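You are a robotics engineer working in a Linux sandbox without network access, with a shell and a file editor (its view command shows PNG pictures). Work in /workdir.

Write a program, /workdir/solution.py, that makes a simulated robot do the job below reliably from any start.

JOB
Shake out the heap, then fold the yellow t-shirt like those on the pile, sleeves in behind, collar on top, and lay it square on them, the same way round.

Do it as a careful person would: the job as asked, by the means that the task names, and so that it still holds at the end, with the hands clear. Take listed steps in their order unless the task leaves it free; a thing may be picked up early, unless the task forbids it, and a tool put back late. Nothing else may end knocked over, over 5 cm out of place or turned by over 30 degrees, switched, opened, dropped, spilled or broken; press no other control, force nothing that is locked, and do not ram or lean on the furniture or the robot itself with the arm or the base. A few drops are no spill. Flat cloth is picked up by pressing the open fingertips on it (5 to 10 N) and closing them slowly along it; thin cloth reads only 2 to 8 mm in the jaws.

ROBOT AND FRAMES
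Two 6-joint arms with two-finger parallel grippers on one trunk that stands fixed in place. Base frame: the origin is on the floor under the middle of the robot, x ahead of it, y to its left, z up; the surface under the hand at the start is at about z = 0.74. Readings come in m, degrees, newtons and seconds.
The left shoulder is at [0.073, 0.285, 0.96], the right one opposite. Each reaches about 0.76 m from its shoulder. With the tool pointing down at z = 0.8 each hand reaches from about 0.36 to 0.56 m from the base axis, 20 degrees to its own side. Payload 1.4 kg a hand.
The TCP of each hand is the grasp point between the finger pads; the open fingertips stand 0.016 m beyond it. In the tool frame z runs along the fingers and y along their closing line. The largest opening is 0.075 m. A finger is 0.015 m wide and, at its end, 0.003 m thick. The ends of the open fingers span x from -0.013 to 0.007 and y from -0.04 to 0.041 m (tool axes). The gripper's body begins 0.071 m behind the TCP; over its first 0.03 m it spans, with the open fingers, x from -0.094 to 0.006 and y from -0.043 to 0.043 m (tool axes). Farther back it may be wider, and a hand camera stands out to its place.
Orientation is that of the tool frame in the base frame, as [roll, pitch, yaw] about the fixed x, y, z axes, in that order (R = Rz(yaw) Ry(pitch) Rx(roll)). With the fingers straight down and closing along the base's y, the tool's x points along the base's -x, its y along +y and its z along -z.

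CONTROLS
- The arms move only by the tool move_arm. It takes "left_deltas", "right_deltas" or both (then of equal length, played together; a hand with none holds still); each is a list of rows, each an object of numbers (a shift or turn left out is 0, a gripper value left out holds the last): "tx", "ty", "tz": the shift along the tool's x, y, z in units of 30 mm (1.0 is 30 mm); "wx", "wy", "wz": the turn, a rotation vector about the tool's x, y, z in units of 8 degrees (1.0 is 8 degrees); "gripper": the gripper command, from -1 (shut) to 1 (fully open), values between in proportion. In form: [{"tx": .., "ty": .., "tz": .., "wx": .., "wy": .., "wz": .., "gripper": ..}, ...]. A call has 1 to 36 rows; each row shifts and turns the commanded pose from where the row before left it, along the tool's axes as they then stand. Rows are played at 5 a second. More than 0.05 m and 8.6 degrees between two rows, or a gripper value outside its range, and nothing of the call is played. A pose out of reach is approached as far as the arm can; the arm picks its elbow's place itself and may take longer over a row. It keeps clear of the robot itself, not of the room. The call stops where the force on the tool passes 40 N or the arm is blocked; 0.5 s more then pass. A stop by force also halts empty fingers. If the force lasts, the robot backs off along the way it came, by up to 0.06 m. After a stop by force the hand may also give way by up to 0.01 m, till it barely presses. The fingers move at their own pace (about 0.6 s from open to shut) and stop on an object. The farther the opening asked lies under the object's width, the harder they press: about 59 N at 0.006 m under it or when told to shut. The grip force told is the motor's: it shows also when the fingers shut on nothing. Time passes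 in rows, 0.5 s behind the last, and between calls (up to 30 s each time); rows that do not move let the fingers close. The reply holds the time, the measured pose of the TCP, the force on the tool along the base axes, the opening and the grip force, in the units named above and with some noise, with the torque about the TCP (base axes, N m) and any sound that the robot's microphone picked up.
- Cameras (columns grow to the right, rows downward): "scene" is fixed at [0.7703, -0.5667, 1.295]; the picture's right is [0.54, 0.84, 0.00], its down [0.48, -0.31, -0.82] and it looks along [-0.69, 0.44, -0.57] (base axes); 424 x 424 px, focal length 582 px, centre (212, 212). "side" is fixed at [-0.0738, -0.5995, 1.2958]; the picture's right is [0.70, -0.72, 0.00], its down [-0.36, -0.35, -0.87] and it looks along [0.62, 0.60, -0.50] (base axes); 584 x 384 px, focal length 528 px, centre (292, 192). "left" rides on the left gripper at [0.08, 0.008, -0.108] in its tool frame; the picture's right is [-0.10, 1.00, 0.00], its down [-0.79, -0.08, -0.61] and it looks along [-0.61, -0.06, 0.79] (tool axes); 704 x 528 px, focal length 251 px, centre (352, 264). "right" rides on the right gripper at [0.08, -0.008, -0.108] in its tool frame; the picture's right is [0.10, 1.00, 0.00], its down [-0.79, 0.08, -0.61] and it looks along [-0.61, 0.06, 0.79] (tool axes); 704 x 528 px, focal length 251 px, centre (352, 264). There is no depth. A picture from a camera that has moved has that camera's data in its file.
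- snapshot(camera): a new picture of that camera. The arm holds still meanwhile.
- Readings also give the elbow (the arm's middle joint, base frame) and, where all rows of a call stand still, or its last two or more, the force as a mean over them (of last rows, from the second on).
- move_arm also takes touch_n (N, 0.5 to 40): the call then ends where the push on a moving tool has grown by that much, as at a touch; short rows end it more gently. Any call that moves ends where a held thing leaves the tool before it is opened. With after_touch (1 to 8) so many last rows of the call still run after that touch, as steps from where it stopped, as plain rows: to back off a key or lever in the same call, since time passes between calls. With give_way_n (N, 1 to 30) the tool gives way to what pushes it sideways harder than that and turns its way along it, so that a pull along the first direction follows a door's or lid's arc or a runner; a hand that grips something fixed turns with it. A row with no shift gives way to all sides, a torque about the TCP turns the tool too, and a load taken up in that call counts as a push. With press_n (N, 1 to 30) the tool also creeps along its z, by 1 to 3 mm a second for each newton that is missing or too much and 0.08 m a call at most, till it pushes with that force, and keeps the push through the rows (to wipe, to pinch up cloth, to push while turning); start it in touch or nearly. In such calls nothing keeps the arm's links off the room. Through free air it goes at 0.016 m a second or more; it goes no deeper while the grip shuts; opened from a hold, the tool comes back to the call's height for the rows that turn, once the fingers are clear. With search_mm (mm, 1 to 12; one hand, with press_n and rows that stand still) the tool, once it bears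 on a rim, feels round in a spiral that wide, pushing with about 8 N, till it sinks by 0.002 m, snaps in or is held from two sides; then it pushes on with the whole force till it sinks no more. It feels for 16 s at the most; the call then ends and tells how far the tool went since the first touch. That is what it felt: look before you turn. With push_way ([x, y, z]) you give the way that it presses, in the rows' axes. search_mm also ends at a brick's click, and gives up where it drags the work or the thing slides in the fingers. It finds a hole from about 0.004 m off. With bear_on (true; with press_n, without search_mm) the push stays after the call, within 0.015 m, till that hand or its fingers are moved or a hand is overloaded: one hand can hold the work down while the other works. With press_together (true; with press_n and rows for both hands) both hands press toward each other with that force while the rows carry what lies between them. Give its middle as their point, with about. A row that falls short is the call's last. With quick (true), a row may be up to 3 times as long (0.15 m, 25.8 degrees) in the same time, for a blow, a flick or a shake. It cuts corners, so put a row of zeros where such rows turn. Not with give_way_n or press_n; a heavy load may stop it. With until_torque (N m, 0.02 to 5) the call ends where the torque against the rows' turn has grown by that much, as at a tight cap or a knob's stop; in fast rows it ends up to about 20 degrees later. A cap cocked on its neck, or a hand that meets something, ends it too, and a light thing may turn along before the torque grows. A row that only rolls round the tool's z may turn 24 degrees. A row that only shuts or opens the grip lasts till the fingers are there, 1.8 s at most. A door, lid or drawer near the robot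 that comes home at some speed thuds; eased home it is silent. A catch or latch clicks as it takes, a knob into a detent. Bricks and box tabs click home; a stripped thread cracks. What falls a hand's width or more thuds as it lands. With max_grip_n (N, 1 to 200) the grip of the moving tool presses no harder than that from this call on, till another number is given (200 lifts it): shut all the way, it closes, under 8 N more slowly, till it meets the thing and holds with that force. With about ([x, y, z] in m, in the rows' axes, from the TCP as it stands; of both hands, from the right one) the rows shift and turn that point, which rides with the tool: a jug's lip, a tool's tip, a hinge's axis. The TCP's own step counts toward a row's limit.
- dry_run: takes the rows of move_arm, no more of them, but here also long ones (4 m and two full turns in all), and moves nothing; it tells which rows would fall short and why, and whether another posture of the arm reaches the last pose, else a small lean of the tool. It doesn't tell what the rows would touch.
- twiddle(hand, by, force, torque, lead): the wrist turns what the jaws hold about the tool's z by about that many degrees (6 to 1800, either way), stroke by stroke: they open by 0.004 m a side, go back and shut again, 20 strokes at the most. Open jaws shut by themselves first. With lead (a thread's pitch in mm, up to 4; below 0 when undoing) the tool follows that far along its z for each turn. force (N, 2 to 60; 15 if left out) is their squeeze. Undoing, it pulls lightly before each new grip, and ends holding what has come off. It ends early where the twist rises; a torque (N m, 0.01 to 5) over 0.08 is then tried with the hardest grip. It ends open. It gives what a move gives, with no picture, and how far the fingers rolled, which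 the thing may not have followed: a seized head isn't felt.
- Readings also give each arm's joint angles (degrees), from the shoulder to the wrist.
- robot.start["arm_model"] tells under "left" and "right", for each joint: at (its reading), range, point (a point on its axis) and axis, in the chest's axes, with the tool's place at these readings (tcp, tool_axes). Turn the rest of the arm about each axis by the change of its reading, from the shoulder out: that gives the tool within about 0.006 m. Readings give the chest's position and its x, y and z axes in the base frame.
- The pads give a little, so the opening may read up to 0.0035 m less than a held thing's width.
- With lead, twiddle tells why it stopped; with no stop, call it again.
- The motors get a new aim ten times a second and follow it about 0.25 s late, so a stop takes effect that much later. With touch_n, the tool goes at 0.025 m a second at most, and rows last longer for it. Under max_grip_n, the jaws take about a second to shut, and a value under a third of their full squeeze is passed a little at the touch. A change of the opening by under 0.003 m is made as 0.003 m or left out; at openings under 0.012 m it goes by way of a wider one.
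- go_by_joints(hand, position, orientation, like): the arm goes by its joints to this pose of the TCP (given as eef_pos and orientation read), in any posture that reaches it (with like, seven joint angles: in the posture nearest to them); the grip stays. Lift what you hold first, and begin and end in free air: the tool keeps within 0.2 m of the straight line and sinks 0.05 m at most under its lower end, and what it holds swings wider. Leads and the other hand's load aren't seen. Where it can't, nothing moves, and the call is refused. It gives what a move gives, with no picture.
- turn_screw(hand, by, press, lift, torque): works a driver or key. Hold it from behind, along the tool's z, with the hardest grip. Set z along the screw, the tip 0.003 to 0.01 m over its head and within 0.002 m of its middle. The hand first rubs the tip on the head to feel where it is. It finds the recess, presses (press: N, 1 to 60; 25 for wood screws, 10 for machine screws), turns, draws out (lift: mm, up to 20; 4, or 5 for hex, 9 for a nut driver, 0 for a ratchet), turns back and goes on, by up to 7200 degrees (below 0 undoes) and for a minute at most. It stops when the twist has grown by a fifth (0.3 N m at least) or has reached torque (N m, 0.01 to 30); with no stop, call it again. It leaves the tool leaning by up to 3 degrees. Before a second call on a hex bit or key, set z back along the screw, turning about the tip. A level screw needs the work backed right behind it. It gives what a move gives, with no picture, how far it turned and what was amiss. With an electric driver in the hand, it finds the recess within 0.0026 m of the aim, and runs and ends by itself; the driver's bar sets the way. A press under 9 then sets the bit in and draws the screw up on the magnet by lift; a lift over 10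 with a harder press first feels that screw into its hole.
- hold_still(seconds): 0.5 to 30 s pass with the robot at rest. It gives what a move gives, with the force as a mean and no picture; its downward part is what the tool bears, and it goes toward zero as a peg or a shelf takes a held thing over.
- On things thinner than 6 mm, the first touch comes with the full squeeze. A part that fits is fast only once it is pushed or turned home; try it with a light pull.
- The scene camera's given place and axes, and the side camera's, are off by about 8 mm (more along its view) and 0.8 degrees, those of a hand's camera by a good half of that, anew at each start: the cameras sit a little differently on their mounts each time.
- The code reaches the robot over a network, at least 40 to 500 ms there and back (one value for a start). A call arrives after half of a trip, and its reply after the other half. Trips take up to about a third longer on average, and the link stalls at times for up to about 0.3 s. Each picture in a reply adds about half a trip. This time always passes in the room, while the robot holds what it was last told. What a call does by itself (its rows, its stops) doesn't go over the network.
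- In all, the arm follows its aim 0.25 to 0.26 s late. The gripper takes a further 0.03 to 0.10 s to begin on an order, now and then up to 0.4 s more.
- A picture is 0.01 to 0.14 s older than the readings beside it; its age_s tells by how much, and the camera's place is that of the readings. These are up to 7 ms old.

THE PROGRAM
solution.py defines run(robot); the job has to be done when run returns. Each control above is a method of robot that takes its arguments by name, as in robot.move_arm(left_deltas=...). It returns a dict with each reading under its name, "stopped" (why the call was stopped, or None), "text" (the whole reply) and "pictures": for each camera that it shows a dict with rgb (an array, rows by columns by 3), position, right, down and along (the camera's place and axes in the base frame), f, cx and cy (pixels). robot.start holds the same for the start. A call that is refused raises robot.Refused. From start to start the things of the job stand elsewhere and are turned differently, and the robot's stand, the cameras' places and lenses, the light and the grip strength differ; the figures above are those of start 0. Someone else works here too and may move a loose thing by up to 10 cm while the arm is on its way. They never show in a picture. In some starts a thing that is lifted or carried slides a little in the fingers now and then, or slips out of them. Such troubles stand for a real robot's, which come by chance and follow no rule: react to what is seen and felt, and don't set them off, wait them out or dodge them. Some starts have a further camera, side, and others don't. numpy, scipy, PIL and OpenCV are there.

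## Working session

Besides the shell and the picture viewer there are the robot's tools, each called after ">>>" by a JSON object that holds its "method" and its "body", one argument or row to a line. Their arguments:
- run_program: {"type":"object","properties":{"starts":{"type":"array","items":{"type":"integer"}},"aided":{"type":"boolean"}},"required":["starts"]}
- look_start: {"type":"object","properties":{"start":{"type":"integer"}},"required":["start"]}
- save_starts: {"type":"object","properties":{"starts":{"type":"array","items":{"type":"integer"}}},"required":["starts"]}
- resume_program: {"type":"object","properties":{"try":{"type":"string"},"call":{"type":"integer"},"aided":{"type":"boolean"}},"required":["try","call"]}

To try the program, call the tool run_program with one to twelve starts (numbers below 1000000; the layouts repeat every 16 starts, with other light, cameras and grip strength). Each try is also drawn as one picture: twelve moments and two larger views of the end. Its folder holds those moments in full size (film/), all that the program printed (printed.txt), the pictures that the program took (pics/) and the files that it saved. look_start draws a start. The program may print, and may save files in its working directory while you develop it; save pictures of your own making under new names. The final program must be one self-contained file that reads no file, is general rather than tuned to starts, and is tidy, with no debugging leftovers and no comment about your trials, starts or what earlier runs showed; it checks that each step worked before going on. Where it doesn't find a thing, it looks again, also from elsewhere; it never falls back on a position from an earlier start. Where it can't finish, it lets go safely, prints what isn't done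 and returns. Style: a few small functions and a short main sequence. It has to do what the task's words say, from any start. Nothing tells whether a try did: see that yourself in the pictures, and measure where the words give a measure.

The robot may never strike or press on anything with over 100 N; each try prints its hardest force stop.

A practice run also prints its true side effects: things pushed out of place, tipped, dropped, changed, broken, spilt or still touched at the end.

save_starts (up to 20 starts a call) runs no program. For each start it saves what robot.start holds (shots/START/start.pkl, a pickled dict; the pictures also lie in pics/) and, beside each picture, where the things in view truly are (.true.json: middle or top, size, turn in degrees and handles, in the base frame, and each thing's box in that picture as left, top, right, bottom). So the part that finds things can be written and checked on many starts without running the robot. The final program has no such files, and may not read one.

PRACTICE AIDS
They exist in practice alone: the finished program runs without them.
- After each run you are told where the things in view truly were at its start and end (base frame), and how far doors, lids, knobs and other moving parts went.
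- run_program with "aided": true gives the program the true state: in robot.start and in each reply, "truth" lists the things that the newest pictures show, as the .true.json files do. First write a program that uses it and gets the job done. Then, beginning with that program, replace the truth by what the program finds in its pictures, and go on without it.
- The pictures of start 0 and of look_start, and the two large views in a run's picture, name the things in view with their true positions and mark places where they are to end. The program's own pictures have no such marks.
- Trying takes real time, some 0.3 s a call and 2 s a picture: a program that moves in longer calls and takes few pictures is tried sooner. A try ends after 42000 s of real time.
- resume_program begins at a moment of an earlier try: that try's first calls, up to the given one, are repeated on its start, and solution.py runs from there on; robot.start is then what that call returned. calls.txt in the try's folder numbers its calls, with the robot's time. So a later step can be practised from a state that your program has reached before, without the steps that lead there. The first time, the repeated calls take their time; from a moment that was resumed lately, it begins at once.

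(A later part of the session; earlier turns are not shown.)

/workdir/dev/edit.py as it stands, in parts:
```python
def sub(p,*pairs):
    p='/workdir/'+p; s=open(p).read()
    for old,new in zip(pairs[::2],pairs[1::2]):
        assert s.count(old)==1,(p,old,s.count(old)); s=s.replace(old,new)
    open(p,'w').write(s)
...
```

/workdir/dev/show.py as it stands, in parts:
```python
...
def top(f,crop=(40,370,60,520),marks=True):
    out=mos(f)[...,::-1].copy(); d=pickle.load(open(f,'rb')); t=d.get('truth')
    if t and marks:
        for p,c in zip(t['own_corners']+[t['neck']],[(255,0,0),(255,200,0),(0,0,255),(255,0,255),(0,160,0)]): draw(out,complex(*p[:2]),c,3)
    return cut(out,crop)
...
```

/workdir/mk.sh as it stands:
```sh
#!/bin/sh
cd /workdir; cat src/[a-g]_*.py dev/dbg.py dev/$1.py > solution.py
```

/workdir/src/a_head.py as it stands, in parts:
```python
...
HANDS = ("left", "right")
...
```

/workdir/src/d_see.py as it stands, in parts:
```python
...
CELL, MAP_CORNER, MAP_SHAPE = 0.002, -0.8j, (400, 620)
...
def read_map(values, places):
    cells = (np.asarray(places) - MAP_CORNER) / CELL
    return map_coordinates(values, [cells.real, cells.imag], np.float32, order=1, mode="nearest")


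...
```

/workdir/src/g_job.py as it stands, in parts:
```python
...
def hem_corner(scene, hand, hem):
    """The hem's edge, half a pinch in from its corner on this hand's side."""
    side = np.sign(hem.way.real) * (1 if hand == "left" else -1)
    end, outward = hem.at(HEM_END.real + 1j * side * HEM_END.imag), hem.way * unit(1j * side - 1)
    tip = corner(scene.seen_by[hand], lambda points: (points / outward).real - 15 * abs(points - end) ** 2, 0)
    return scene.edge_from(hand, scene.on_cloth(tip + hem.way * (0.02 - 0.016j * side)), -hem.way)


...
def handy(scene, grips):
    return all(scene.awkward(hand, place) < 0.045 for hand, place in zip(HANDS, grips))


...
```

```bash
cd /workdir && cat src/f_handle.py; cat src/g_job.py
```

```text
# ---------------------------------------------------------------- handling cloth

PINCH_OPENING, THINNEST = 0.03, 0.0006


def raised(poses, by):
    return {hand: pose + np.array([0, 0, by, 0, 0, 0]) for hand, pose in poses.items()}


def nearer(poses, by):
    """The poses, each shifted toward the other one."""
    middle = np.mean([flat(pose) for pose in poses.values()])
    shifts = {hand: by and by * unit(middle - flat(pose)) for hand, pose in poses.items()}
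    return {hand: poses[hand] + [shift.real, shift.imag, 0, 0, 0, 0] for hand, shift in shifts.items()}


def openings(hands, width):
    return {hand + "_opening": width for hand in hands}


def axes_at(poses):
    return {hand: tool_at(hand, joints_for(hand, pose))[1] for hand, pose in poses.items()}


def way_up(rig, scene, poses, heights):
    """Poses straight above these, turned no more than need be."""
    places, axes = {hand: flat(pose) for hand, pose in poses.items()}, axes_at(poses)
    floor, way = max(pose[2] for pose in poses.values()), [poses]
    for height in heights:
        way.append(postures(rig, scene, places, floor + height, axes, way[-1]))
    return way[1:]


def pinch(rig, scene, places, closing=None, turning=1, opening=PINCH_OPENING, inward=0, height=TABLE):
    """Press the open fingertips on the cloth and close them along it."""
    wanted = {}
    for hand, place in places.items():
        natural = 1j * unit(place - flat(SHOULDER[hand]))
        way = closing or natural
        wanted[hand] = pointing(way * np.sign((way * np.sqrt(turning + 0j) / natural).real))
    poses = raised(postures(rig, scene, places, height - 0.012, wanted), 0.012)
    top, *way_down = way_up(rig, scene, poses, (0.012, 0.04, 0.08, 0.12))[::-1]
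    rig.move(*travel(rig, scene, top, opening), *way_down, {**raised(poses, -0.009), "rows": 2})
    given = {hand: rig.true_tool(hand)[0][2] - rig.pose[hand][2] for hand in places}
    LOG(rig, 'pressed', {h: (round(g * 1e3, 1), rig.reading[h + '_wrist_force'][2], poses[h].round(3).tolist()) for h, g in given.items()})
    if min(given.values()) < 0.006:
        rig.move({hand: rig.pose[hand] - [0, 0, max(0.011 - given[hand], 0), 0, 0, 0] for hand in places})
    pressed = {hand: rig.pose[hand] for hand in places}

    def closed_to(width):
        return {**raised(nearer(pressed, inward * (1 - width / opening)), 0.1 * width), **openings(places, width), "rows": 2}

    rig.move(*map(closed_to, np.linspace(opening, 0.013, round(opening / 0.01))[1:]), {**closed_to(0), "rows": 1}, {"rows": 2})
    LOG(rig, 'shut', [(h, rig.width(h)) for h in places])
    check_hold(rig, places, 0.0012)


def check_hold(rig, hands, thinnest=THINNEST):
    if min(rig.width(hand) for hand in hands) < thinnest:
        raise Empty


def let_go(rig, scene, hands):
    """Open the fingers and lift them out of the cloth."""
    here = {hand: rig.pose[hand] for hand in hands}
    rig.move({**raised(here, 0.002), **openings(hands, PINCH_OPENING), "rows": 1}, {"rows": 2},
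             *way_up(rig, scene, here, (0.015, 0.035, 0.07, 0.105, 0.14)))


def shake(rig, hands):
    top = {hand: rig.pose[hand] for hand in hands}
    rig.move(*[raised(top, -0.11), {}, top, {}] * 2, quick=True)
    check_hold(rig, hands)


class Hold:
    """Both hands holding the cloth. Its way points across the line between them, with the left hand on the left."""

    def __init__(self, rig, scene):
        self.rig, self.scene, self.poses = rig, scene, rig.pose
        left, right = (flat(rig.pose[hand]) for hand in HANDS)
        self.middle, self.way, self.span = (left + right) / 2, unit(left - right) / 1j, abs(left - right)
        self.height, self.lean = rig.pose["right"][2], 0
        self.twist = {hand: unit(flat(axes[:, 1])) / self.way for hand, axes in axes_at(rig.pose).items()}
        self.sideways = dict.fromkeys(HANDS, 0)

    def lean_in(self, degrees):
        """From now on, point the fingers this much farther toward each other than they are."""
        for (hand, axes), side in zip(axes_at(self.poses).items(), (-1, 1)):
            self.sideways[hand] = np.degrees(np.arcsin((flat(axes[:, 2]) / self.way).imag)) + side * degrees

    def step(self, middle, way, height, lean=0):
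        self.middle, self.way, self.height, self.lean = middle, way, height, lean
        places = {"left": middle + 0.5j * way * self.span, "right": middle - 0.5j * way * self.span}
        wanted = {hand: pointing(way * self.twist[hand], way * (lean + 1j * self.sideways[hand])) for hand in HANDS}
        self.poses = postures(self.rig, self.scene, places, height, wanted, self.poses)
        return self.poses

    def steps(self, middle, way, height, lean=0, speed=0.22):
        """Steps of one row each along a straight line; they keep the span while the hands turn."""
        start, first, low, leaning = self.middle, self.way, self.height, self.lean
        angle = np.angle(way / first, deg=True)
        count = int(max(abs(angle) / 7, np.hypot(abs(middle - start), np.abs(height - low).max()) / (0.2 * speed))) + 1
        return [self.step(start + part * (middle - start), first * towards(part * angle), low + part * (height - low),
                          leaning + part * (lean - leaning)) for part in np.arange(1, count + 1) / count]

    def move(self, *steps, quick=False):
        self.rig.move(*steps, quick=quick)
        check_hold(self.rig, HANDS)

    def lift(self, middle, way, height):
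        self.move(*self.steps(self.middle, self.way, self.height + 0.085), *self.steps(middle, way, height))

    def stretch(self, most, by=0.025):
        """Part the hands until the cloth between them is taut."""
        while self.span < most:
            self.span += by
            self.move(self.step(self.middle, self.way, self.height))
            pull = flat(np.subtract(self.rig.reading["right_wrist_force"], self.rig.reading["left_wrist_force"])) / 2
            reached = abs(flat(self.rig.true_tool("left")[0] - self.rig.true_tool("right")[0]))
            LOG(self.rig, 'stretch', round(self.span, 3), round(reached, 3), round((pull / self.way).imag, 1))
            if (pull / self.way).imag > 3:
                self.span = reached - 0.003
                self.move(self.step(self.middle, self.way, self.height))
                return

    def lay(self, place, above, *path):
        """Draw the hanging cloth down onto the table so that it trails behind the hands, by way of (ahead, height) points."""
        self.move(*self.steps(place.at(above[0]), place.way, TABLE + above[1]), {"rows": 2})
        self.move(*(step for ahead, height, speed in path for step in self.steps(place.at(ahead), place.way, TABLE + height, 20 - 45 * height, speed)))
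        PEEK(self.rig, 'low')
        let_go(self.rig, self.scene, HANDS)


def take(rig, scene, left, right, closing=None, turning=1, opening=PINCH_OPENING, inward=0):
    pinch(rig, scene, {"left": left, "right": right}, closing, turning, opening, inward)
    return Hold(rig, scene)


def back_off(rig, scene):
    """Move the hands up, apart and toward the middle of their reach."""
    places = {hand: flat(pose) + np.clip(0.35 - pose[0], -0.03, 0.03) + 0.04j * (hand == "left") for hand, pose in rig.pose.items()}
    heights = [pose[2] + np.clip(1.1 - pose[2], -0.03, 0.12) for pose in rig.pose.values()]
    rig.move(postures(rig, scene, places, heights, axes_at(rig.pose), rig.pose))


def put_down(rig, scene):
    """Lower whatever hangs from the hands onto the free table, and let go."""
    holding = [hand for hand in HANDS if THINNEST <= rig.width(hand) < 0.012 and rig.pose[hand][2] > TABLE + 0.12][-1:]
    rig.move({**openings(set(HANDS) - set(holding), 0.04), "rows": 1}, {"rows": 2})
    back_off(rig, scene)
    for hand in holding:
        free = scene.best_place(0.12 + 0.15 * towards(np.arange(0, 360, 45)), 0, dict.fromkeys(HANDS, 0.12), 0.15 - 0.1j).at(0.12)
        rig.move(*travel(rig, scene, {other: PARKED[other] for other in HANDS if other != hand}, 0.04))
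        rig.move({hand: [*rig.pose[hand][:2], TABLE + 0.5, 50, 0, 0]}, {hand: [free.real + 0.03, free.imag - 0.06, TABLE + 0.5, 60, 0, 0]},
                 {hand: [free.real, free.imag + 0.03, TABLE + 0.06, 35, 0, 0]})
        let_go(rig, scene, holding)


# ---------------------------------------------------------------- the steps of the job

def corner(mask, score, inset):
    """A place just inside the cloth's edge where the score is highest."""
    points = MAP[mask]
    if len(points) < 50:
        raise Interrupted("the cloth is not in sight")
    tip = points[score(points).argmax()]
    return tip + inset * unit(points[abs(points - tip) < 0.04].mean() - tip + 1e-9)


def trailing_end(rig, scene, hand, way, inset):
    view = rig.see(hand)
    DUMP(rig, 'tip', [view])
    rgb, seen = table_map(view)
    return corner(largest_patch(yellow(rgb) & seen), lambda points: (points / way).real - 3 * scene.awkward(hand, points), inset)


def take_trailing_end(rig, scene, hand, way):
    """Pinch the end of the cloth that trails this way from the other hand."""
    above = {hand: rig.pose[hand], **openings([hand], WIDE_OPEN)}
    for inset in (0.02, 0.027, 0.035):
        try:
            return pinch(rig, scene, {hand: trailing_end(rig, scene, hand, way, inset)}, opening=inset + 0.016)
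        except Empty:
            LOG(rig, 'again')
            let_go(rig, scene, [hand])
            rig.move(above)
    raise Empty


def shake_out(rig, scene, failed, side):
    """Hang the shirt from a corner, take its lowest point twice over, and spread it between the hands.

    The right hand ends with the side that it began at, so beginning on the left turns the other face up.
    """
    place = scene.best_place([0.25j, -0.25j, 0.3 - 0.17j, 0.3 + 0.17j], 10,
                             {"left": [0.22j, -0.03 + 0.18j, 0.28 + 0.12j], "right": -0.01 - 0.22j}, 0.32 + 0.22j)
    y = place.origin.imag + 0.17
    thin = 1 - cv2.blur(np.float32(scene.shirt), (41, 41))
    rig.move({"left": PARKED["left"]})
    first = corner(scene.shirt, lambda points: read_map(thin, points) + side * (points * towards(70 * failed)).imag
                   - 20 * scene.awkward("right", points), 0.018)
    pinch(rig, scene, {"right": first}, opening=0.035)
    rig.move(raised({"right": rig.pose["right"]}, 0.04), {"right": [0.37, y - 0.15, 1.05, 25, 0, 0], "speed": 0.35},
             {"right": [0.35, y - 0.1, 1.385, 82, 0, 0], "speed": 0.4}, quick=True)
    shake(rig, ["right"])
    rig.move({"right": [0.36, y, TABLE + 0.52, 60, 0, 0]},
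             {"right": [0.34, y - 0.33, TABLE + 0.2, 30, 0, 0], "left": [0.27, y + 0.04, 0.985, 5, 0, 30]})
    take_trailing_end(rig, scene, "left", 1j)
    rig.move({"right_opening": WIDE_OPEN, "rows": 1}, {"right": [0.25, -0.58, 1.0, 10, 0, 0], **raised({"left": rig.pose["left"]}, 0.15)})
    rig.move({"left": [0.32, -0.2, 1.4, 85, 0, 0], "speed": 0.4}, quick=True)
    shake(rig, ["left"])
    rig.move({"left": [0.32, -0.3, TABLE + 0.53, 75, 0, 0]}, {"left": [0.34, -0.02, TABLE + 0.27, 45, 0, 0]},
             {"right": [0.26, -0.36, 0.985, 5, 0, 0]})
    take_trailing_end(rig, scene, "right", -1j)
    hold = Hold(rig, scene)
    hold.span = 0.38
    hold.move(raised({"right": rig.pose["right"]}, 0.1), hold.step(place.at(0.16), place.way, TABLE + 0.46))
    hold.stretch(0.6)
    shake(rig, HANDS)
    hold.lay(place, (0.32, 0.39), (0.015, 0.08, 0.2), (0, 0.012, 0.1))


def spread_by_sleeves(rig, scene, failed, left, right, side):
    """Take one sleeve's end and the other shoulder, and lay the shirt out with its hem toward the robot."""
    hem = np.array([0.155j, -0.155j]) - 0.04j * side
    place = scene.best_place([*hem, 0.33 - 0.25j, 0.33 + 0.23j], 5,
                             {"left": [hem[0], 0.28 + 0.22j], "right": [hem[1], 0.33 - 0.25j]}, 0.28 + 0.19j)
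    hold = take(rig, scene, left, right, opening=0.036 + 0.005 * failed)
    hold.lift(place.at(0.13), place.way, TABLE + 0.52)
    hold.stretch(0.6)
    shake(rig, HANDS)
    hold.lay(place, (-0.02, 0.41), (0, 0.35, 0.2), (0.26, 0.09, 0.2), (0.28, 0.035, 0.1))


def hem_corner(scene, hand, hem):
    """The hem's edge, half a pinch in from its corner on this hand's side."""
    side = np.sign(hem.way.real) * (1 if hand == "left" else -1)
    end, outward = hem.at(HEM_END.real + 1j * side * HEM_END.imag), hem.way * unit(1j * side - 1)
    tip = corner(scene.seen_by[hand], lambda points: (points / outward).real - 15 * abs(points - end) ** 2, 0)
    return scene.edge_from(hand, scene.on_cloth(tip + hem.way * (0.02 - 0.016j * side)), -hem.way)


def lay_flat(rig, scene, failed, left, right, way):
    """Take both corners of the hem and lay the shirt out with its collar away from the robot."""
    shape = [-0.01 + 0.155j, -0.01 - 0.155j, 0.2 - 0.17j, 0.28 - 0.23j, 0.4 - 0.15j, 0.4 + 0.12j, 0.28 + 0.17j]
    place = scene.best_place(shape, 5, {"left": [0.145j, 0.09j], "right": [-0.145j, 0.38 + 0.09j]}, 0.41 + 0.15j)
    hold = take(rig, scene, left + 0.005 * failed * way, right + 0.005 * failed * way, 1j * way, opening=0.045, inward=0.015)
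    hold.lift(place.at(0.18), place.way, TABLE + 0.55)
    hold.stretch(0.35, 0.015)
    shake(rig, HANDS)
    PEEK(rig, 'hemhang')
    hold.lay(place, (0.42, 0.44), (0.39, 0.37, 0.2), (0.04, 0.03, 0.2), (0, 0.012, 0.1))


def fold_sides(rig, scene, failed, shirt):
    """Lift the shirt by its left fold line and drape it right and back left, so that both sides go under."""
    left, right = (scene.edge_from("left", shirt.at(-0.32), side * shirt.way) for side in (1j, -1j))
    hem = scene.edge_from("left", left + (right - left) / 4, -shirt.way) + (np.arange(V.get('hi', 0.02), 0.08, 0.002) + 0.02 * failed) * shirt.way
    hem = hem[scene.awkward("left", hem).argmin()]
    shoulder = scene.edge_from("right", shirt.at(-0.12 + 1j * V.get('su', 0.086)), shirt.way) - (0.012 + 0.005 * failed) * shirt.way
    place = scene.best_place([-0.03 + 0.09j, -0.03 - 0.09j, 0.4 - 0.09j, 0.4 + 0.09j], -10,
                             {"left": [0.09j, 0.18 + 0.09j], "right": [0.36 + 0.09j, 0.18 - 0.09j]}, -0.1j)
    hold = take(rig, scene, hem, shoulder, 1j * shirt.way, place.way / shirt.way, V.get('ao', 0.045))
    hold.lift(place.at(0.18 + 0.066j), 1j * place.way, TABLE + 0.37)
    hold.stretch(hold.span + V.get('as', 0.035), 0.012)

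    def over(across, height, lean=0, speed=0.15):
        near, far = place.at(0.18 + np.array([-0.5, 0.5]) * hold.span + 1j * across)
        return hold.steps((near + far) / 2, 1j * unit(far - near), TABLE + height, lean, speed)

    half = np.array(V.get('half', [0.08, 0.083]))
    PEEK(rig, 'sidehang')
    hold.move(*over(0.15 - half, 0.15 + 2 * half, 0, 0.08), *over(-0.02 - half, 2 * half))
    hold.move(*over(0.02 - half, 2 * half - 0.005, 0, 0.1), *over(half - 0.03, 0.04, -30), *over(half, 0.012, -35, 0.06))
    let_go(rig, scene, HANDS)


def fold_onto_pile(rig, scene, failed, strip):
    """Lift the strip by its middle and lay it on the pile doubled, the collar's half on top."""
    pile, inset, opening = scene.pile, V.get('inset', 0.02) + 0.005 * failed, V.get('open', 0.073)
    left, right = (scene.edge_from(hand, strip.at(-HALF_LENGTH), side * strip.way) - inset * side * strip.way
                   for hand, side in zip(HANDS, (1j, -1j)))
    hold = take(rig, scene, left, right, strip.way, pile.way / strip.way, opening)
    hold.span += V.get('more', 0.004)
    hold.lean_in(V.get('in', 6))
    length = HALF_LENGTH + 0.022 - opening / 2
    hold.lift(hold.middle, hold.way, PILE_TOP + length + 0.04)
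    hold.move(*hold.steps(pile.at(0.01), pile.way, PILE_TOP + length + 0.03, 0, 0.15))
    rig.wait(1.0)
    PEEK(rig, 'halfhang')
    hold.move(*hold.steps(pile.at(0.01), pile.way, PILE_TOP + length + 0.005, 0, 0.06),
              *hold.steps(pile.at(0.025 - length), pile.way, PILE_TOP + 0.04, 15, 0.13),
              *hold.steps(pile.at(0.005 - length), pile.way, PILE_TOP + 0.018, 15, 0.06))
    let_go(rig, scene, HANDS)


def take_off_pile(rig, scene, failed, cloth):
    """Lift a badly laid shirt off the pile by its thickest part, to begin anew."""
    pinch(rig, scene, {"left": MAP.flat[distance_to(cloth).argmin()]}, height=PILE_TOP + 0.012 - 0.003 * failed)
    rig.move(raised({"left": rig.pose["left"]}, 0.15))
    put_down(rig, scene)


# ---------------------------------------------------------------- choosing the next step

def on_pile(scene):
    """The map of the shirt if it lies on the pile, else None."""
    cloth = largest_patch(yellow(scene.at_height(PILE_TOP + 0.012)))
    if area(cloth & (scene.to_pile > 0.07)) < 0.003 < area(cloth):
        return cloth


def neat(scene, cloth):
    """Whether the shirt covers the pile's outline and no more, with the collar's front showing."""
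    uncovered = pink(scene.at_height(PILE_TOP - 0.007)) & (scene.to_pile > 0.005) & (scene.to_pile < 0.15)
    LOG(RIG[0], 'pile stray %.3f uncovered %.4f' % (stray(outline(cloth), scene.pile, FOLDED), area(uncovered)), neckline(scene.at_height(PILE_TOP + 0.025), scene.pile)[0])
    return stray(outline(cloth), scene.pile, FOLDED) < V.get('neat', 0.025) and area(uncovered) < 0.002


def sleeve_grips(scene, top, side):
    """The handiest places at the end of this side's sleeve and on the other shoulder, the left one first."""
    cuff, shoulder = np.linspace(SLEEVE_END, CUFF_END, 6) - 0.005 - 0.016j, np.linspace(SHOULDER_END, NECK, 6)[:4].conj() - 0.017
    lines = (cuff, shoulder) if side > 0 else (shoulder.conj(), cuff.conj())
    lines = [np.array([scene.on_cloth(place) for place in top.at(line)]) for line in lines]
    return [line[np.maximum(scene.awkward(hand, line), 0.01).argmin()] for hand, line in zip(HANDS, lines)]


def handy(scene, grips):
    return all(scene.awkward(hand, place) < 0.045 for hand, place in zip(HANDS, grips))


def possible_steps(scene):
    """The steps that suit the way the shirt lies on the table, the one nearest to the end first."""
    edge = outline(scene.shirt)
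    strip, whole, near_hem = (match(edge, pattern, (-54, 55)) for pattern in (STRIP, FLAT, HEM))
    far_hem = match(edge, HEM, (130, 240))
    top, side = max((match(edge, LEFT_TOP, (-80, 40)), 1), (match(edge, RIGHT_TOP, (10, 100)), -1), (whole, 1), (strip, 0),
                    key=lambda one: one[0].share)
    LOG(RIG[0], 'area %.3f' % area(scene.shirt), *('%s %.2f %d' % (n, f.share, np.angle(f.way, deg=True)) for n, f in dict(whole=whole, near=near_hem, far=far_hem, top=top).items()), 'stray %.3f' % stray(edge, strip, STRIP))
    collar = scene.collar(top)
    if stray(edge, strip, STRIP) < 0.035:
        yield fold_onto_pile, strip._replace(origin=scene.edge_from("right", strip.at(-0.1), strip.way) + 0.011 * strip.way)
    if collar and area(scene.shirt) > 0.105 and near_hem.share > 0.6:
        LOG(RIG[0], 'own', np.round(near_hem.own(collar), 3))
        if abs(near_hem.own(collar).real - 0.008) < 0.022 and abs(near_hem.own(collar).imag) < 0.06:
            yield fold_sides, Fit(collar, unit(collar - near_hem.at(HEM_END.real)), 1)
    if collar and side and top.share > 0.6 and handy(scene, sleeve_grips(scene, top, side)):
        yield spread_by_sleeves, *sleeve_grips(scene, top, side), side
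    for hem, inset in ((near_hem, 0.01), (far_hem, 0.004)):
        grips = [hem_corner(scene, hand, hem) + inset * hem.way for hand in HANDS]
        if hem.share > 0.68 and (collar or top.share < max(hem.share, 0.72)) and handy(scene, grips):
            yield lay_flat, *grips, hem.way
    yield shake_out, -1 if collar else 1


def next_step(scene, done, failed=()):
    """The next step with its arguments, or None once the shirt lies square on the pile."""
    if not done and not failed:
        return shake_out, 0
    cloth = on_pile(scene)
    if cloth is not None:
        return None if neat(scene, cloth) else (take_off_pile, cloth)
    return next(step for step in possible_steps(scene) if step[0] is shake_out
                or (step[0] not in done[-1:] and done[-6:].count(step[0]) < 3 and failed.count(step[0]) < 3))


def work(rig, scene):
    done, failed = [], []
    while len(done) < 40 and len(failed) < 9:
        step = [None]
        try:
            if failed:
                put_down(rig, scene)
            scene.look(rig)
            DUMP(rig, 'after_%s' % ('%s!' % (failed[-1] and NAMES[failed[-1].__name__]) if failed else done and NAMES[done[-1].__name__] or None), scene.views)
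            step = next_step(scene, done, failed)
            if step is None:
                return True
            if ENOUGH(rig, step[0]): break
            step[0](rig, scene, failed.count(step[0]) % 3, *step[1:])
            done, failed = done + [step[0]], []
        except Interrupted as reason:
            LOG(rig, 'INTERRUPTED', repr(reason))
            failed.append(step[0])
    return False
```

```bash
cd /workdir && cat dev/dbg.py dev/exp10.py; echo ------; cat dev/dry2.py; echo -----; cat dev/tri.py; cat dev/edit.py; cat dev/dry.sh
```

```text
# ================= dev only
import pickle, time, traceback, os
LOGF = open('log.txt', 'w', buffering=1); T0 = time.time(); DUMPN = [0]; TRUTH = [None]; RIG = [None]; CALLF = open('calls.pkl', 'wb')
np.set_printoptions(precision=3, suppress=True, linewidth=170)
def LOG(rig, *a): print(('%6.1f %5.0f ' % (rig.reading['t'], time.time() - T0) + ' '.join(map(str, a))).replace('np.float64', ''), file=LOGF)
def tshirt(r):
    for t in r.get('truth') or []:
        if t['name'].startswith('yellow'): return t
class Spy:
    def __init__(s, robot): s.r = robot; s.n = 0
    def __getattr__(s, k):
        v = getattr(s.r, k)
        if k in ('start', 'Refused'): return v
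        def f(**kw):
            out = v(**kw); s.n += 1; TRUTH[0] = tshirt(out) or TRUTH[0]
            if k != 'snapshot':
                pickle.dump((s.n, k, kw, {a: b for a, b in out.items() if a != 'pictures'}, dict(RIG[0].command), dict(RIG[0].pose)), CALLF); CALLF.flush()
            return out
        return f
def DUMP(rig, tag, views=(), fixed=False):
    DUMPN[0] += 1; name = 'd%02d_%s' % (DUMPN[0], tag); ims = []
    if fixed:
        for c in ('scene', 'side'):
            try: s = rig.robot.snapshot(camera=c); cv2.imwrite(name + '_' + c + '.jpg', s['pictures'][c]['rgb'][..., ::-1])
            except Exception: pass
    t = TRUTH[0]
    if views: pickle.dump(dict(views=[(cv2.imencode('.png', v.rgb)[1],) + tuple(v[1:]) for v in views], truth=t, errors=rig.errors, mount=rig.mount, pose=rig.pose), open(name + '.pkl', 'wb'))
    LOG(rig, name, 'call', rig.robot.n, *(('open', t['lies_open'], 'own', t['own_corners'], 'neck', t['neck'], 'top', t['top_z']) if t else ()))
V = {}
import glob, re
def calls_of(d):
    fh = open(d + '/calls.pkl', 'rb'); L = []
    try:
        while 1: L.append(pickle.load(fh))
    except Exception: return L
def load_dump(f):
    d = pickle.load(open(f, 'rb')); d['views'] = [View(cv2.imdecode(v[0], 1), *v[1:]) for v in d['views']]; return d
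def resumed(rig):
    """Rebuild rig and scene at the moment that was resumed."""
    st = rig.robot.start; here = os.path.basename(os.getcwd()); k = re.search(r'start(\d+)', here).group(1)
    for d in sorted(glob.glob('/workdir/runs/*_start' + k + '*')):
        if d.endswith(here) or not os.path.exists(d + '/calls.pkl'): continue
        c = [c for c in calls_of(d) if len(c) > 5 and abs(c[3]['t'] - st['t']) < 0.15 and np.abs(np.subtract(c[3]['left_eef_pos'] + c[3]['right_eef_pos'], list(st['left_eef_pos']) + list(st['right_eef_pos']))).max() < 0.002]
        if c: break
    else: raise RuntimeError('no such moment %s %s' % (st['t'], here))
    c = c[0]; rig.command, rig.pose = c[4], c[5]; scene = Scene(); fresh = False
    rig.opening = {h: (c[2][h + '_deltas'][-1]['gripper'] + 1) * .0375 for h in HANDS}
    if os.path.exists(d + '/scene0.pkl'): scene, rig.errors, rig.mount = (lambda s, e, m: ((scene.__dict__.update(s), scene)[1], e, m))(*pickle.load(open(d + '/scene0.pkl', 'rb')))
    for line in open(d + '/log.txt'):
        m = re.search(r'(d\d+_after\S*) call (\d+)', line)
        if m and int(m.group(2)) <= c[0] + 1:
            D = load_dump(d + '/' + m.group(1) + '.pkl'); rig.errors, rig.mount = D['errors'], D['mount']; scene.find(D['views']); scene.map_free_room(); fresh = int(m.group(2)) == c[0] + 1; TRUTH[0] = D['truth']
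    pickle.dump((dict(bare=scene.bare, pile=scene.pile and tuple(scene.pile)), rig.errors, rig.mount), open('scene0.pkl', 'wb'))
    if type(scene.pile) is tuple: scene.pile = Fit(*scene.pile)
    LOG(rig, 'resumed', d, c[0], fresh)
    if not fresh: scene.look(rig)
    return scene
def variant(table):
    n = int(os.path.basename(os.getcwd())[:3]); V.update(table.get(n, {})); return n
NAMES = dict(shake_out='shake', spread_by_sleeves='sleeves', lay_flat='flat', fold_sides='sides', fold_onto_pile='pile', take_off_pile='off')
def PEEK(rig, tag):
    if not V.get('peek'): return
    DUMPN[0] += 1
    for c in ('left', 'right', 'scene', 'side'):
        try: cv2.imwrite('p%02d_%s_%s.jpg' % (DUMPN[0], tag, c), rig.robot.snapshot(camera=c)['pictures'][c]['rgb'][..., ::-1])
        except Exception: pass
    LOG(rig, 'peek', tag, {h: rig.pose[h].round(3).tolist() for h in HANDS})
def ENOUGH(rig, step): return rig.reading['t'] > dict(fold_onto_pile=520, fold_sides=470, lay_flat=430, spread_by_sleeves=400, take_off_pile=450, shake_out=330)[step.__name__]
def run(robot):
    rig = RIG[0] = Rig(Spy(robot))
    try:
        LOG(rig, 'cal', calibrate(rig)); print(work(rig, Scene()))
    except Exception as e:
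        LOG(rig, traceback.format_exc()); print(repr(e)[:150])
------
"""dry2.py DUMPS [-s also shake_out] [-n only choose]: the chosen step on a kinematic stand-in (no cloth) in saved scenes; report strain along all rows."""
import pickle,sys,os,glob,time,numpy as np
from scipy.spatial.transform import Rotation as Rot
FILES=[os.path.abspath(a) for a in sys.argv[1:] if a[0]!='-']; os.makedirs('/tmp/dry',exist_ok=True); os.chdir('/tmp/dry')
exec(compile(open('/workdir/solution.py').read(),'solution.py','exec'))
def load(f):
    d=pickle.load(open(f,'rb')); return [View(cv2.imdecode(v[0],1),*v[1:]) for v in d['views']]
class R:
    class Refused(Exception): pass
    def __init__(s,st): s.start=st; s.r=dict(st); s.n=0; s.worst=(0,); s.rows=[]
    def move_arm(s,quick=False,**kw):
        r=dict(s.r); s.n+=1
        for i in range(len(kw['left_deltas'])):
            J={}
            for h in HANDS:
                w=kw[h+'_deltas'][i]; p=np.array(r[h+'_eef_pos']); A=Rot.from_euler('xyz',r[h+'_orientation'],degrees=True).as_matrix()
                t=np.array([w['tx'],w['ty'],w['tz']])*.03; o=np.array([w['wx'],w['wy'],w['wz']])*8; k=3 if quick else 1
                assert np.linalg.norm(t)<=.05*k and np.linalg.norm(o)<=8.6*k
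                p=p+A@t; A=A@Rot.from_rotvec(o,degrees=True).as_matrix(); P=pose_of(h,p+A@TCP_TO_TIP,A); J[h]=joints_for(h,P); s.rows.append((h,P))
                r[h+'_eef_pos']=list(p); r[h+'_orientation']=list(Rot.from_matrix(A).as_euler('xyz',degrees=True)); r[h+'_gripper_width']=max(.003,(w['gripper']+1)*.0375)
            e=strain(rig,scene,J); j=int(e.argmax())
            if e[j]>s.worst[0]: s.worst=(round(float(e[j]),3),('arm%d-%d'%divmod(j,16) if j<256 else 'trunk%d-%d'%divmod(j-256,8) if j<272 else 'room%d-%d'%divmod(j-272,7) if j<286 else 'joint%d'%(j-286)),'call',s.n,s.rows[-2][1].round(2).tolist(),s.rows[-1][1].round(2).tolist())
        span=np.linalg.norm(np.subtract(r['left_eef_pos'],r['right_eef_pos'])); r['right_wrist_force']=[0,10.*(span>(.385 if abs(r["left_eef_pos"][1]-r["right_eef_pos"][1])<.25 else .46)),0]
        r['text']=''; r['t']+=.2*len(kw['left_deltas'])+.7; s.r=r; return r
    def hold_still(s,seconds): return s.r
    def snapshot(s,camera): return dict(pictures={camera:s.start['pictures'][camera]})
DUMP=lambda *a,**k:None
places=[]; _bp=Scene.best_place
def best_place(*a):
    p=_bp(*a); places.append(p); c=(p.at(np.array(a[1]))-MAP_CORNER)/CELL; cv2.polylines(IM[-1],[np.int32(np.c_[c.imag,c.real])],True,{10:(255,0,0),5:(0,0,255)}.get(a[2],(0,150,0)),2); return p
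Scene.best_place=best_place

IM=[];LABS=[]; NOTES=[]
def trailing_end(rig,scene,hand,way,inset): return flat(rig.pose['right' if hand=='left' else 'left'])+way*.25
_pinch=pinch
def pinch(rig,scene,pl,*a,**k):
    for h,p in pl.items():
        c=(p-MAP_CORNER)/CELL
        if robot.n<3: cv2.circle(IM[-1],(int(c.imag),int(c.real)),4,(255,0,0) if h=='left' else (0,0,255),-1)
    return _pinch(rig,scene,pl,*a,**k)
def LOG(rig,*a):
    if a[0] in ('neckline','own') or str(a[0])[:4]=='area' or (a[0]=='strained' and not a[1]): NOTES.append(' '.join(map(str,a[:-1] if a[0]=='strained' else a)))
for f in FILES:
    robot=R(pickle.load(open('/workdir/shots/0/start.pkl','rb'))); rig=RIG[0]=Rig(robot); scene=Scene(); IM.append(None)
    k=re.search(r'start(\d+)',f).group(1)
    for g in [sorted(glob.glob('/workdir/runs/*_start%s/d01_after_None.pkl'%k))[-1],f]: scene.find(load(g)); scene.map_free_room()
    scene.find=lambda v:True; scene.map_free_room=lambda:None; scene.look(rig); robot.worst=(0,); robot.n=0; NOTES.clear(); IM[-1]=mosaic(scene.maps)[...,::-1].copy(); e=''; n=len(places)
    last=[v for k2,v in globals().items() if k2 in NAMES and 'after_'+NAMES[k2] in f]
    step=next_step(scene,last); name=step and NAMES[step[0].__name__]
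    try: step and (name!='shake' or '-s' in sys.argv) and '-n' not in sys.argv and step[0](rig,scene,0,*step[1:])
    except Interrupted as x: e=repr(x)
    LABS.append(f.split('start')[-1][:6]+' '+str(name)+(' %d'%step[-1] if name in('shake','sleeves') else '')); print(f[14:17],LABS[-1],*NOTES,'cost %.3f'%places[-1].share**.5 if len(places)>n else '',robot.worst if robot.worst[0]>(.0125 if 'trunk' in str(robot.worst) else .006) else '',e)
sys.path.insert(0,'/workdir/dev'); from mont import mont
mont([i[60:370,80:500][::-1,::-1].copy() for i in IM],'/workdir/dev/m1.png',7,275,LABS)
-----
"""tri.py RUN...: flat / strip / final pictures with measures -> dev/m1.png"""
import sys; sys.path.insert(0,'/workdir/dev')
from pile import *
import re,os
exec(open('/workdir/src/e_scene.py').read()); LOG=lambda *a:0; RIG=[0]; V={}
ims=[];labs=[]; mm=lambda p:(round(1e3*p.real),round(1e3*p.imag)); COL=[(255,0,0),(255,200,0),(0,0,255),(255,0,255)]
opt=dict(a[1:].split('=') for a in sys.argv[1:] if a[0]=='-'); kinds=opt.get('k','flat|sides|pile')
for d in sum((sorted(glob.glob('/workdir/runs/%s*'%d)) for d in sys.argv[1:] if d[0]!='-'),[]):
    k=re.search(r'start(\d+)',d).group(1); D=load(sorted(glob.glob('/workdir/runs/*_start%s/d01_after_None.pkl'%k))[-1]); pile=match(outline(largest_patch(pink(mosaic([table_map(v,.775) for v in D['views'][::-1]])))),FOLDED); shut=''
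    for l in open(d+'/log.txt'):
        if 'shut' in l: shut='/'.join('%.1f'%(1e3*float(x)) for x in re.findall(r', (\d\.\d+)\)',l))
        if re.search('Error|INTERR|Interrupted:',l) and 'q' not in opt: print(d[14:],l[:110].strip())
        m=re.search(r'(d\d+_after_(%s)) '%kinds,l)
        if not m: continue
        D=load(d+'/'+m.group(1)+'.pkl'); t=D['truth']; s=Scene(); s.find(D['views']); lab=d[14:17]+' '+k+' '+m.group(1)[:3]; marks=[]; kind=m.group(2)
        if kind=='pile':
            c,z,r,v=pile.at(-.107),.795,.16,D['views'][2]; marks=[(p,(255,0,0),1) for p in pile.at(FOLDED[0])]; o=pile.own(outline(largest_patch(yellow(table_map(v,.792)[0])))[0])
            txt=[[(round(s.max()*1e3),round(s.min()*1e3)) for s in (o.imag[abs(o.real-a)<.012] for a in (-.06,-.12,-.18)) if len(s)],'ends',round(o.real.min()*1e3),round(o.real.max()*1e3),'W %d'%(1e3*np.ptp(o.imag)),'fill %.2f'%(cv2.contourArea(np.float32(np.c_[o.real,o.imag]))/np.ptp(o.real)/np.ptp(o.imag))]
            if t: marks+=[(complex(*p[:2]),k2,4) for p,k2 in zip(t['own_corners'],COL)]+[(complex(*p[:2]),(0,120,0),4) for p in t['corners']]; txt+=['hem z',[p[2] for p in t['own_corners'][:2]],'top',t['top_z']]
        else:
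            c,z,r,v=MAP[s.shirt].mean(),.747,.26,D['views'][1]; st=match(outline(s.shirt),STRIP if kind=='sides' else FLAT,(-54,55)); n=s.collar(st); o=st.own(n or st.origin)
            txt=['len',round(1e3*(o.real-st.own(s.edge_from('left',st.at(-.3),-st.way)).real)),'way %d'%np.angle(st.way,deg=1),n and mm(n)]
            if kind=='sides': txt+=[[(round(1e3*(st.own(s.edge_from('left',st.at(a),1j*st.way)).imag-o.imag)),round(1e3*(st.own(s.edge_from('right',st.at(a),-1j*st.way)).imag-o.imag))) for a in (-.07,-.215,-.35)]]
            if t and n: off=n-.011*st.way-complex(*t['neck'][:2]); marks=[(complex(*p[:2])+off,k2,4) for p,k2 in zip(t['own_corners'],COL)]
        im=ortho(v,(c.real,c.imag),z,r)
        for p,col,w in marks: cv2.circle(im,(int(240-(p-c).imag/r*240),int(240-(p-c).real/r*240)),w,col,-1)
        ims.append(im); labs.append(lab); print(lab,kind,shut,*[str(x).replace(' ','') for x in txt])
mont(ims,'/workdir/dev/m1.png',min(len(ims),int(opt.get('c',6))),int(opt.get('w',320)),labs)
def sub(p,*pairs):
    p='/workdir/'+p; s=open(p).read()
    for old,new in zip(pairs[::2],pairs[1::2]):
        assert s.count(old)==1,(p,old,s.count(old)); s=s.replace(old,new)
    open(p,'w').write(s)
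def cutfrom(p,start,new,end=None):
    p='/workdir/'+p; s=open(p).read(); i=s.index(start); j=s.index(end,i) if end else len(s); open(p,'w').write(s[:i]+new+s[j:])
#!/bin/sh
cd /workdir; export OMP_NUM_THREADS=1 OPENBLAS_NUM_THREADS=1
python3 dev/dry.py 0 1 2 3 4 5 $@ > /tmp/d1.txt 2>&1 & python3 dev/dry.py 6 7 8 10 11 14 $@ > /tmp/d2.txt 2>&1; wait; cut -c1-210 /tmp/d1.txt /tmp/d2.txt
```

```bash
cd /workdir && python3 - <<'E'
exec(open('dev/edit.py').read())
sub('src/d_see.py','''    cells = (np.asarray(places) - MAP_CORNER) / CELL
    return map_coordinates(values, [cells.real, cells.imag], np.float32, order=1, mode="nearest")''','''    cells = (np.ravel(places) - MAP_CORNER) / CELL
    return map_coordinates(values, [cells.real, cells.imag], np.float32, order=1, mode="nearest").reshape(np.shape(places))''')
E
./mk.sh exp10; time python3 dev/dry2.py runs/025*/d*after_shake.pkl runs/03[67]*/d*after_{sleeves,flat,sides}.pkl runs/03[01]*/d*after_flat.pkl 2>&1 | cut -c1-260
```

```text
025 16/d04 sleeves 1 area 0.082 whole 0.70 -10 near 0.64 39 far 0.62 -161 top 0.97 -10 stray 0.112 neckline [0.067 0.092 0.085] cost 0.015  
025 16/d15 sleeves 1 area 0.076 whole 0.47 -18 near 0.65 31 far 0.58 -156 top 0.81 -11 stray 0.096 neckline [0.079 0.091 0.078] cost 0.015  
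025 17/d06 sleeves -1 area 0.070 whole 0.46 47 near 0.64 6 far 0.67 -158 top 0.91 49 stray 0.141 neckline [0.084 0.083 0.069] cost 0.028  
025 17/d12 sleeves -1 area 0.067 whole 0.47 28 near 0.64 -1 far 0.56 -175 top 0.81 31 stray 0.118 neckline [0.086 0.082 0.073] cost 0.027  
025 18/d04 sleeves 1 area 0.074 whole 0.45 -19 near 0.65 25 far 0.58 -167 top 0.90 -18 stray 0.080 neckline [0.085 0.064 0.064] cost 0.006  
025 18/d15 sleeves 1 area 0.070 whole 0.48 -18 near 0.63 26 far 0.60 -159 top 0.86 -14 stray 0.088 neckline [0.078 0.065 0.052] cost 0.006  
025 19/d04 sleeves 1 area 0.073 whole 0.67 -23 near 0.69 22 far 0.65 -176 top 0.99 -24 stray 0.131 neckline [0.071 0.059 0.053] cost 0.002  
025 19/d15 flat area 0.073 whole 0.40 64 near 0.58 18 far 0.72 172 top 0.67 -34 stray 0.221 neckline [0.012 0.01  0.008] cost 0.002  
025 20/d04 sleeves 1 area 0.066 whole 0.44 -29 near 0.75 25 far 0.55 -174 top 0.75 -22 stray 0.120 neckline [0.067 0.063 0.052] cost 0.005  
025 20/d07 sleeves 1 area 0.066 whole 0.46 1 near 0.65 28 far 0.56 -168 top 0.78 -17 stray 0.094 neckline [0.124 0.074 0.071] cost 0.005  
025 21/d04 sleeves 1 area 0.074 whole 0.52 -34 near 0.65 6 far 0.53 -176 top 0.70 -32 stray 0.195 neckline [0.067 0.06  0.062] cost 0.009  
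025 21/d07 sleeves 1 area 0.072 whole 0.50 -33 near 0.64 6 far 0.56 178 top 0.81 -31 stray 0.200 neckline [0.062 0.065 0.059] cost 0.009  
025 22/d04 flat area 0.080 whole 0.40 16 near 0.81 13 far 0.88 -163 top 0.69 41 stray 0.240 neckline [0.014 0.012 0.013] cost 0.001  
025 22/d14 sleeves -1 area 0.068 whole 0.40 41 near 0.64 16 far 0.62 -149 top 0.94 59 stray 0.114 neckline [0.059 0.049 0.039] cost 0.009  
025 23/d04 shake 1 area 0.063 whole 0.40 -35 near 0.67 22 far 0.57 -127 top 0.78 53 stray 0.065 neckline [0.033 0.033 0.023]   
025 23/d07 shake 1 area 0.063 whole 0.50 60 near 0.71 13 far 0.72 -158 top 0.84 46 stray 0.122 neckline [0.028 0.03  0.027]   
025 23/d10 shake 1 area 0.052 whole 0.38 -24 near 0.62 13 far 0.45 143 top 0.53 -62 stray 0.123 neckline [0. 0. 0.]   
025 24/d04 sleeves 1 area 0.070 whole 0.45 -24 near 0.62 28 far 0.65 -111 top 0.81 -27 stray 0.100 neckline [0.026 0.055 0.038] cost 0.004  
025 24/d10 shake 1 area 0.062 whole 0.44 61 near 0.65 27 far 0.59 -154 top 0.76 55 stray 0.099 neckline [0.032 0.02  0.02 ]   
025 24/d13 shake 1 area 0.068 whole 0.47 60 near 0.65 27 far 0.62 -151 top 0.89 60 stray 0.110 neckline [0.026 0.011 0.013]   
025 25/d04 shake -1 area 0.054 whole 0.31 54 near 0.67 4 far 0.60 151 top 0.54 -56 stray 0.175 neckline [0.036 0.043 0.033]   
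025 25/d07 flat area 0.050 whole 0.38 -49 near 0.69 0 far 0.64 -132 top 0.62 75 stray 0.180 neckline [0.004 0.007 0.008] cost 0.046 (0.007, 'room1-2', 'call', 2, [0.22, -0.13, 0.72, -10.49, -17.37, 57.1], [0.23, -0.44, 0.72, -18.21, -9.18, 25.72]) 
025 25/d10 shake 1 area 0.092 whole 0.73 51 near 0.67 0 far 0.61 -160 top 0.94 49 stray 0.187 neckline [0.024 0.02  0.028]   
025 25/d13 flat area 0.058 whole 0.45 -48 near 0.64 2 far 0.72 -130 top 0.67 -63 stray 0.199 neckline [0.017 0.015 0.018] cost 0.045  
025 26/d04 sleeves 1 area 0.084 whole 0.60 -28 near 0.59 18 far 0.63 178 top 0.96 -29 stray 0.160 neckline [0.077 0.089 0.083] cost 0.005  
025 27/d04 sleeves 1 area 0.075 whole 0.59 -30 near 0.59 18 far 0.62 178 top 0.96 -29 stray 0.159 neckline [0.074 0.061 0.074] cost 0.002  
036 26/d02 flat area 0.103 whole 0.53 -1 near 0.83 6 far 0.51 -175 top 0.64 20 stray 0.187 neckline [0.018 0.022 0.021] cost 0.003  
037 26/d02 flat area 0.107 whole 0.56 1 near 0.89 10 far 0.67 -169 top 0.61 25 stray 0.212 neckline [0.014 0.017 0.013] strained False [0.246-0.072j 0.298-0.331j] 0.728 274 1.6 cost 0.003  
037 26/d05 sides area 0.132 whole 0.91 -2 near 0.91 0 far 0.52 172 top 0.91 -2 stray 0.201 neckline [0.079 0.073 0.083] own (0.004-0.011j) cost 0.001  
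037 26/d07 pile area 0.062 whole 0.38 -11 near 0.49 -6 far 0.67 -100 top 0.74 -11 stray 0.028 neckline [0.077 0.09  0.086]   
030 22/d02 sleeves 1 area 0.122 whole 0.88 5 near 0.93 5 far 0.57 -149 top 0.88 5 stray 0.216 neckline [0.071 0.057 0.062] own (-0.031+0j) cost 0.002  
031 22/d03 sleeves 1 area 0.116 whole 0.79 7 near 0.89 5 far 0.59 -160 top 0.79 7 stray 0.169 neckline [0.069 0.051 0.057] own (-0.032+0.006j) cost 0.002  
real	1m50.240s
user	1m48.330s
sys	0m1.059s
```

View /workdir/dev/m1.png

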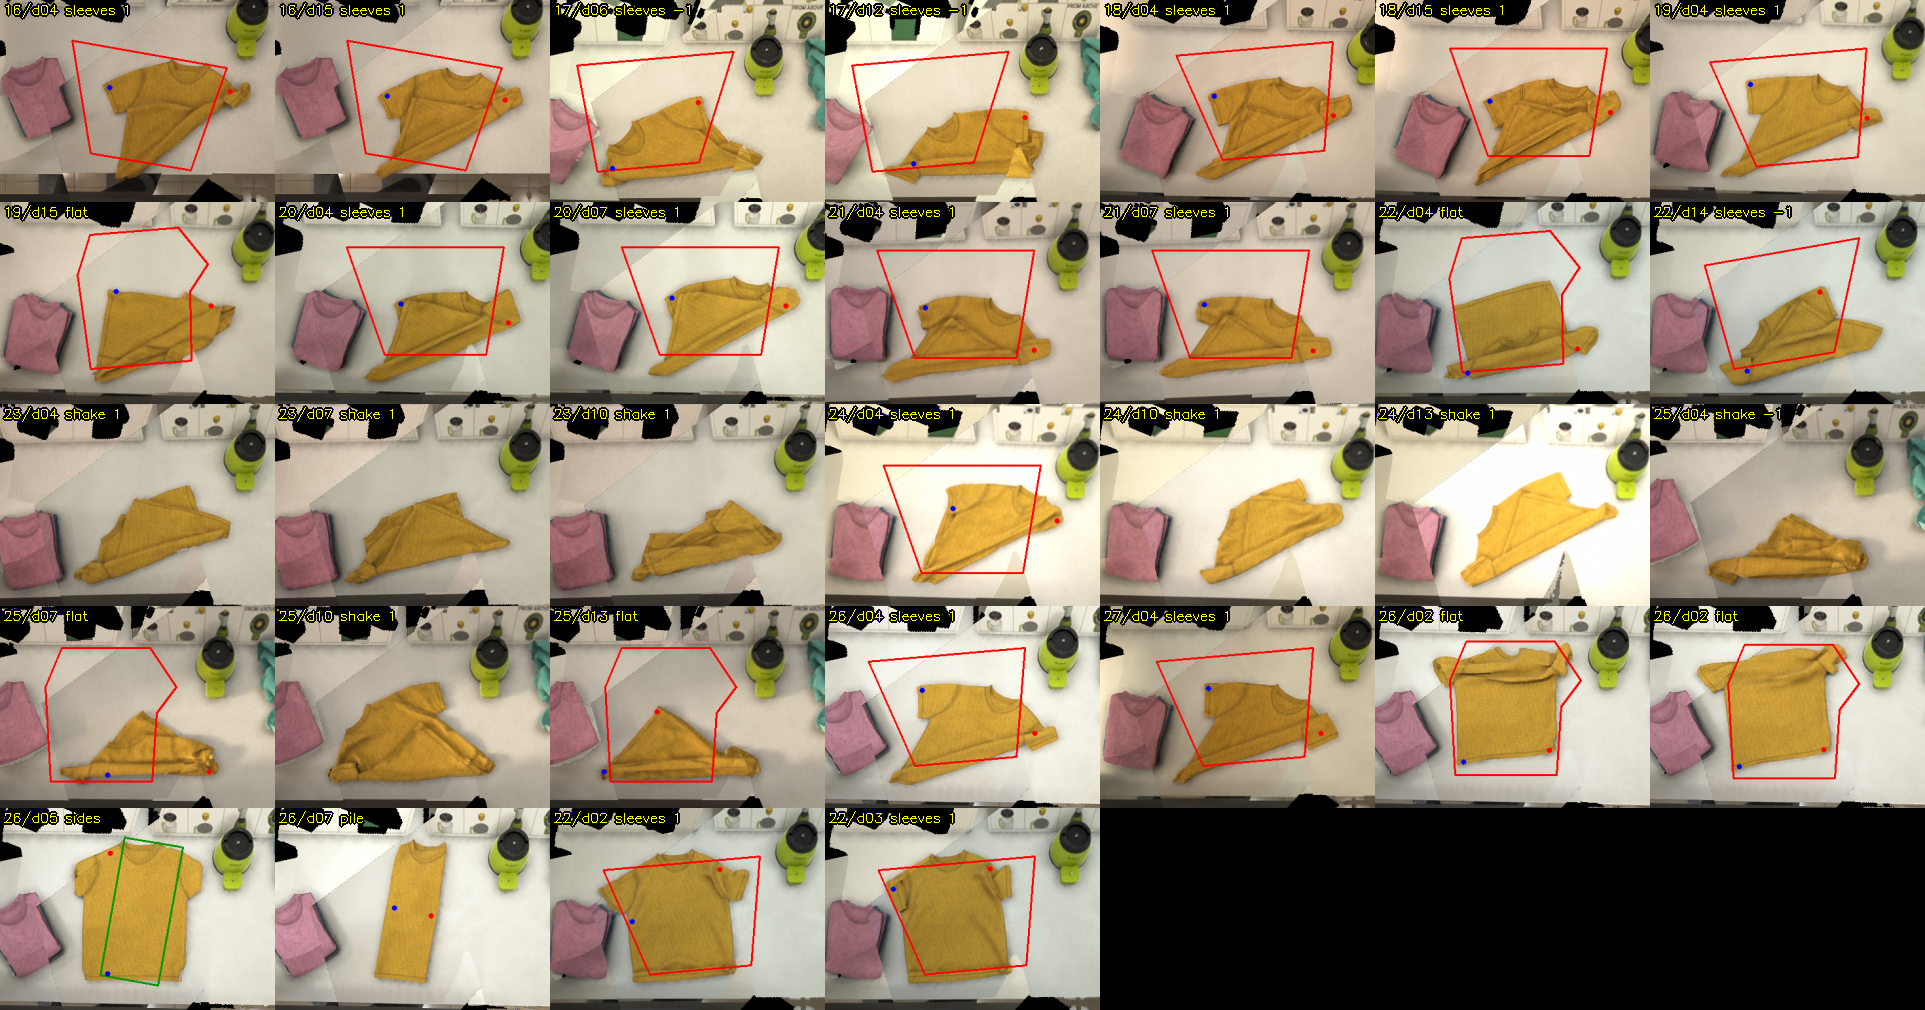

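```bash
cd /workdir && grep -h "pile stray" runs/0[23]*/log.txt | cut -c1-80; python3 - <<'E'
exec(open('dev/edit.py').read())
sub('src/g_job.py','''    for hem, inset in ((near_hem, 0.01), (far_hem, 0.004)):
        grips = [hem_corner(scene, hand, hem) + inset * hem.way for hand in HANDS]
        if hem.share > 0.68 and (collar or top.share < max(hem.share, 0.72)) and handy(scene, grips):
            yield lay_flat, *grips, hem.way
''','''    hem, inset = max((near_hem, 0.01), (far_hem, 0.004), key=lambda one: one[0].share)
    grips = [hem_corner(scene, hand, hem) + inset * hem.way for hand in HANDS]
    if hem.share > 0.73 and (collar or top.share < hem.share) and handy(scene, grips):
        yield lay_flat, *grips, hem.way
''')
E
cat dev/pile.py | head -30; ls runs/03[89]*
```

```text
 292.0  2794 pile stray 0.040
 279.7  2759 pile stray 0.046
 415.3  3839 pile stray 0.021
 375.7  3493 pile stray 0.027
 233.8  2295 pile stray 0.036
 494.8  4312 pile stray 0.036
 277.1  2748 pile stray 0.025
 318.7  2889 pile stray 0.037
 237.6  1175 pile stray 0.037
 236.5   231 pile stray 0.033
 238.1   293 pile stray 0.024
 237.2   241 pile stray 0.031
 276.8   853 pile stray 0.019
 276.6   711 pile stray 0.011
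 276.4   282 pile stray 0.024
import sys; sys.path.insert(0,'/workdir/dev')
from show import *
def crop(v,c,z=.79,r=.19,n=480):
    P=(np.array([*c,z])-v.place)@v.axes; u=v.f*P[:2]/P[2]+v.centre; h=v.f*r/P[2]
    M=np.array([[2*h/n,0,u[0]-h],[0,2*h/n,u[1]-h]]); return cv2.warpAffine(v.rgb,M,(n,n),flags=cv2.WARP_INVERSE_MAP|cv2.INTER_CUBIC)[...,::-1].copy()
def ortho(v,c,z,r=.19,n=480):
    X,Y=np.meshgrid(np.linspace(c[0]+r,c[0]-r,n),np.linspace(c[1]+r,c[1]-r,n),indexing='ij'); P=(np.dstack([X,Y,0*X+z])-v.place)@v.axes
    return cv2.remap(v.rgb,np.float32(v.f*P[...,:2]/P[...,2:]+v.centre),None,cv2.INTER_CUBIC)[...,::-1].copy()
if __name__=='__main__':
    ims=[]
    for f in sys.argv[1:]:
        d=load(f); t=d['truth']; print(t); c=t['centre'][:2]
        ims+=[ortho(v,c,.795) for v in d['views']]
    mont(ims,'/workdir/dev/m1.png',3,480)
runs/038_start26:
calls.pkl
calls.txt
d02_after_pile.pkl
film
film.png
log.txt
p01_halfhang_left.jpg
p01_halfhang_right.jpg
p01_halfhang_scene.jpg
p01_halfhang_side.jpg
pics
printed.txt
scene0.pkl
solution.py

runs/039_start26:
calls.pkl
calls.txt
d02_after_pile.pkl
film
film.png
log.txt
p01_halfhang_left.jpg
p01_halfhang_right.jpg
p01_halfhang_scene.jpg
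p01_halfhang_side.jpg
pics
printed.txt
scene0.pkl
solution.py
```

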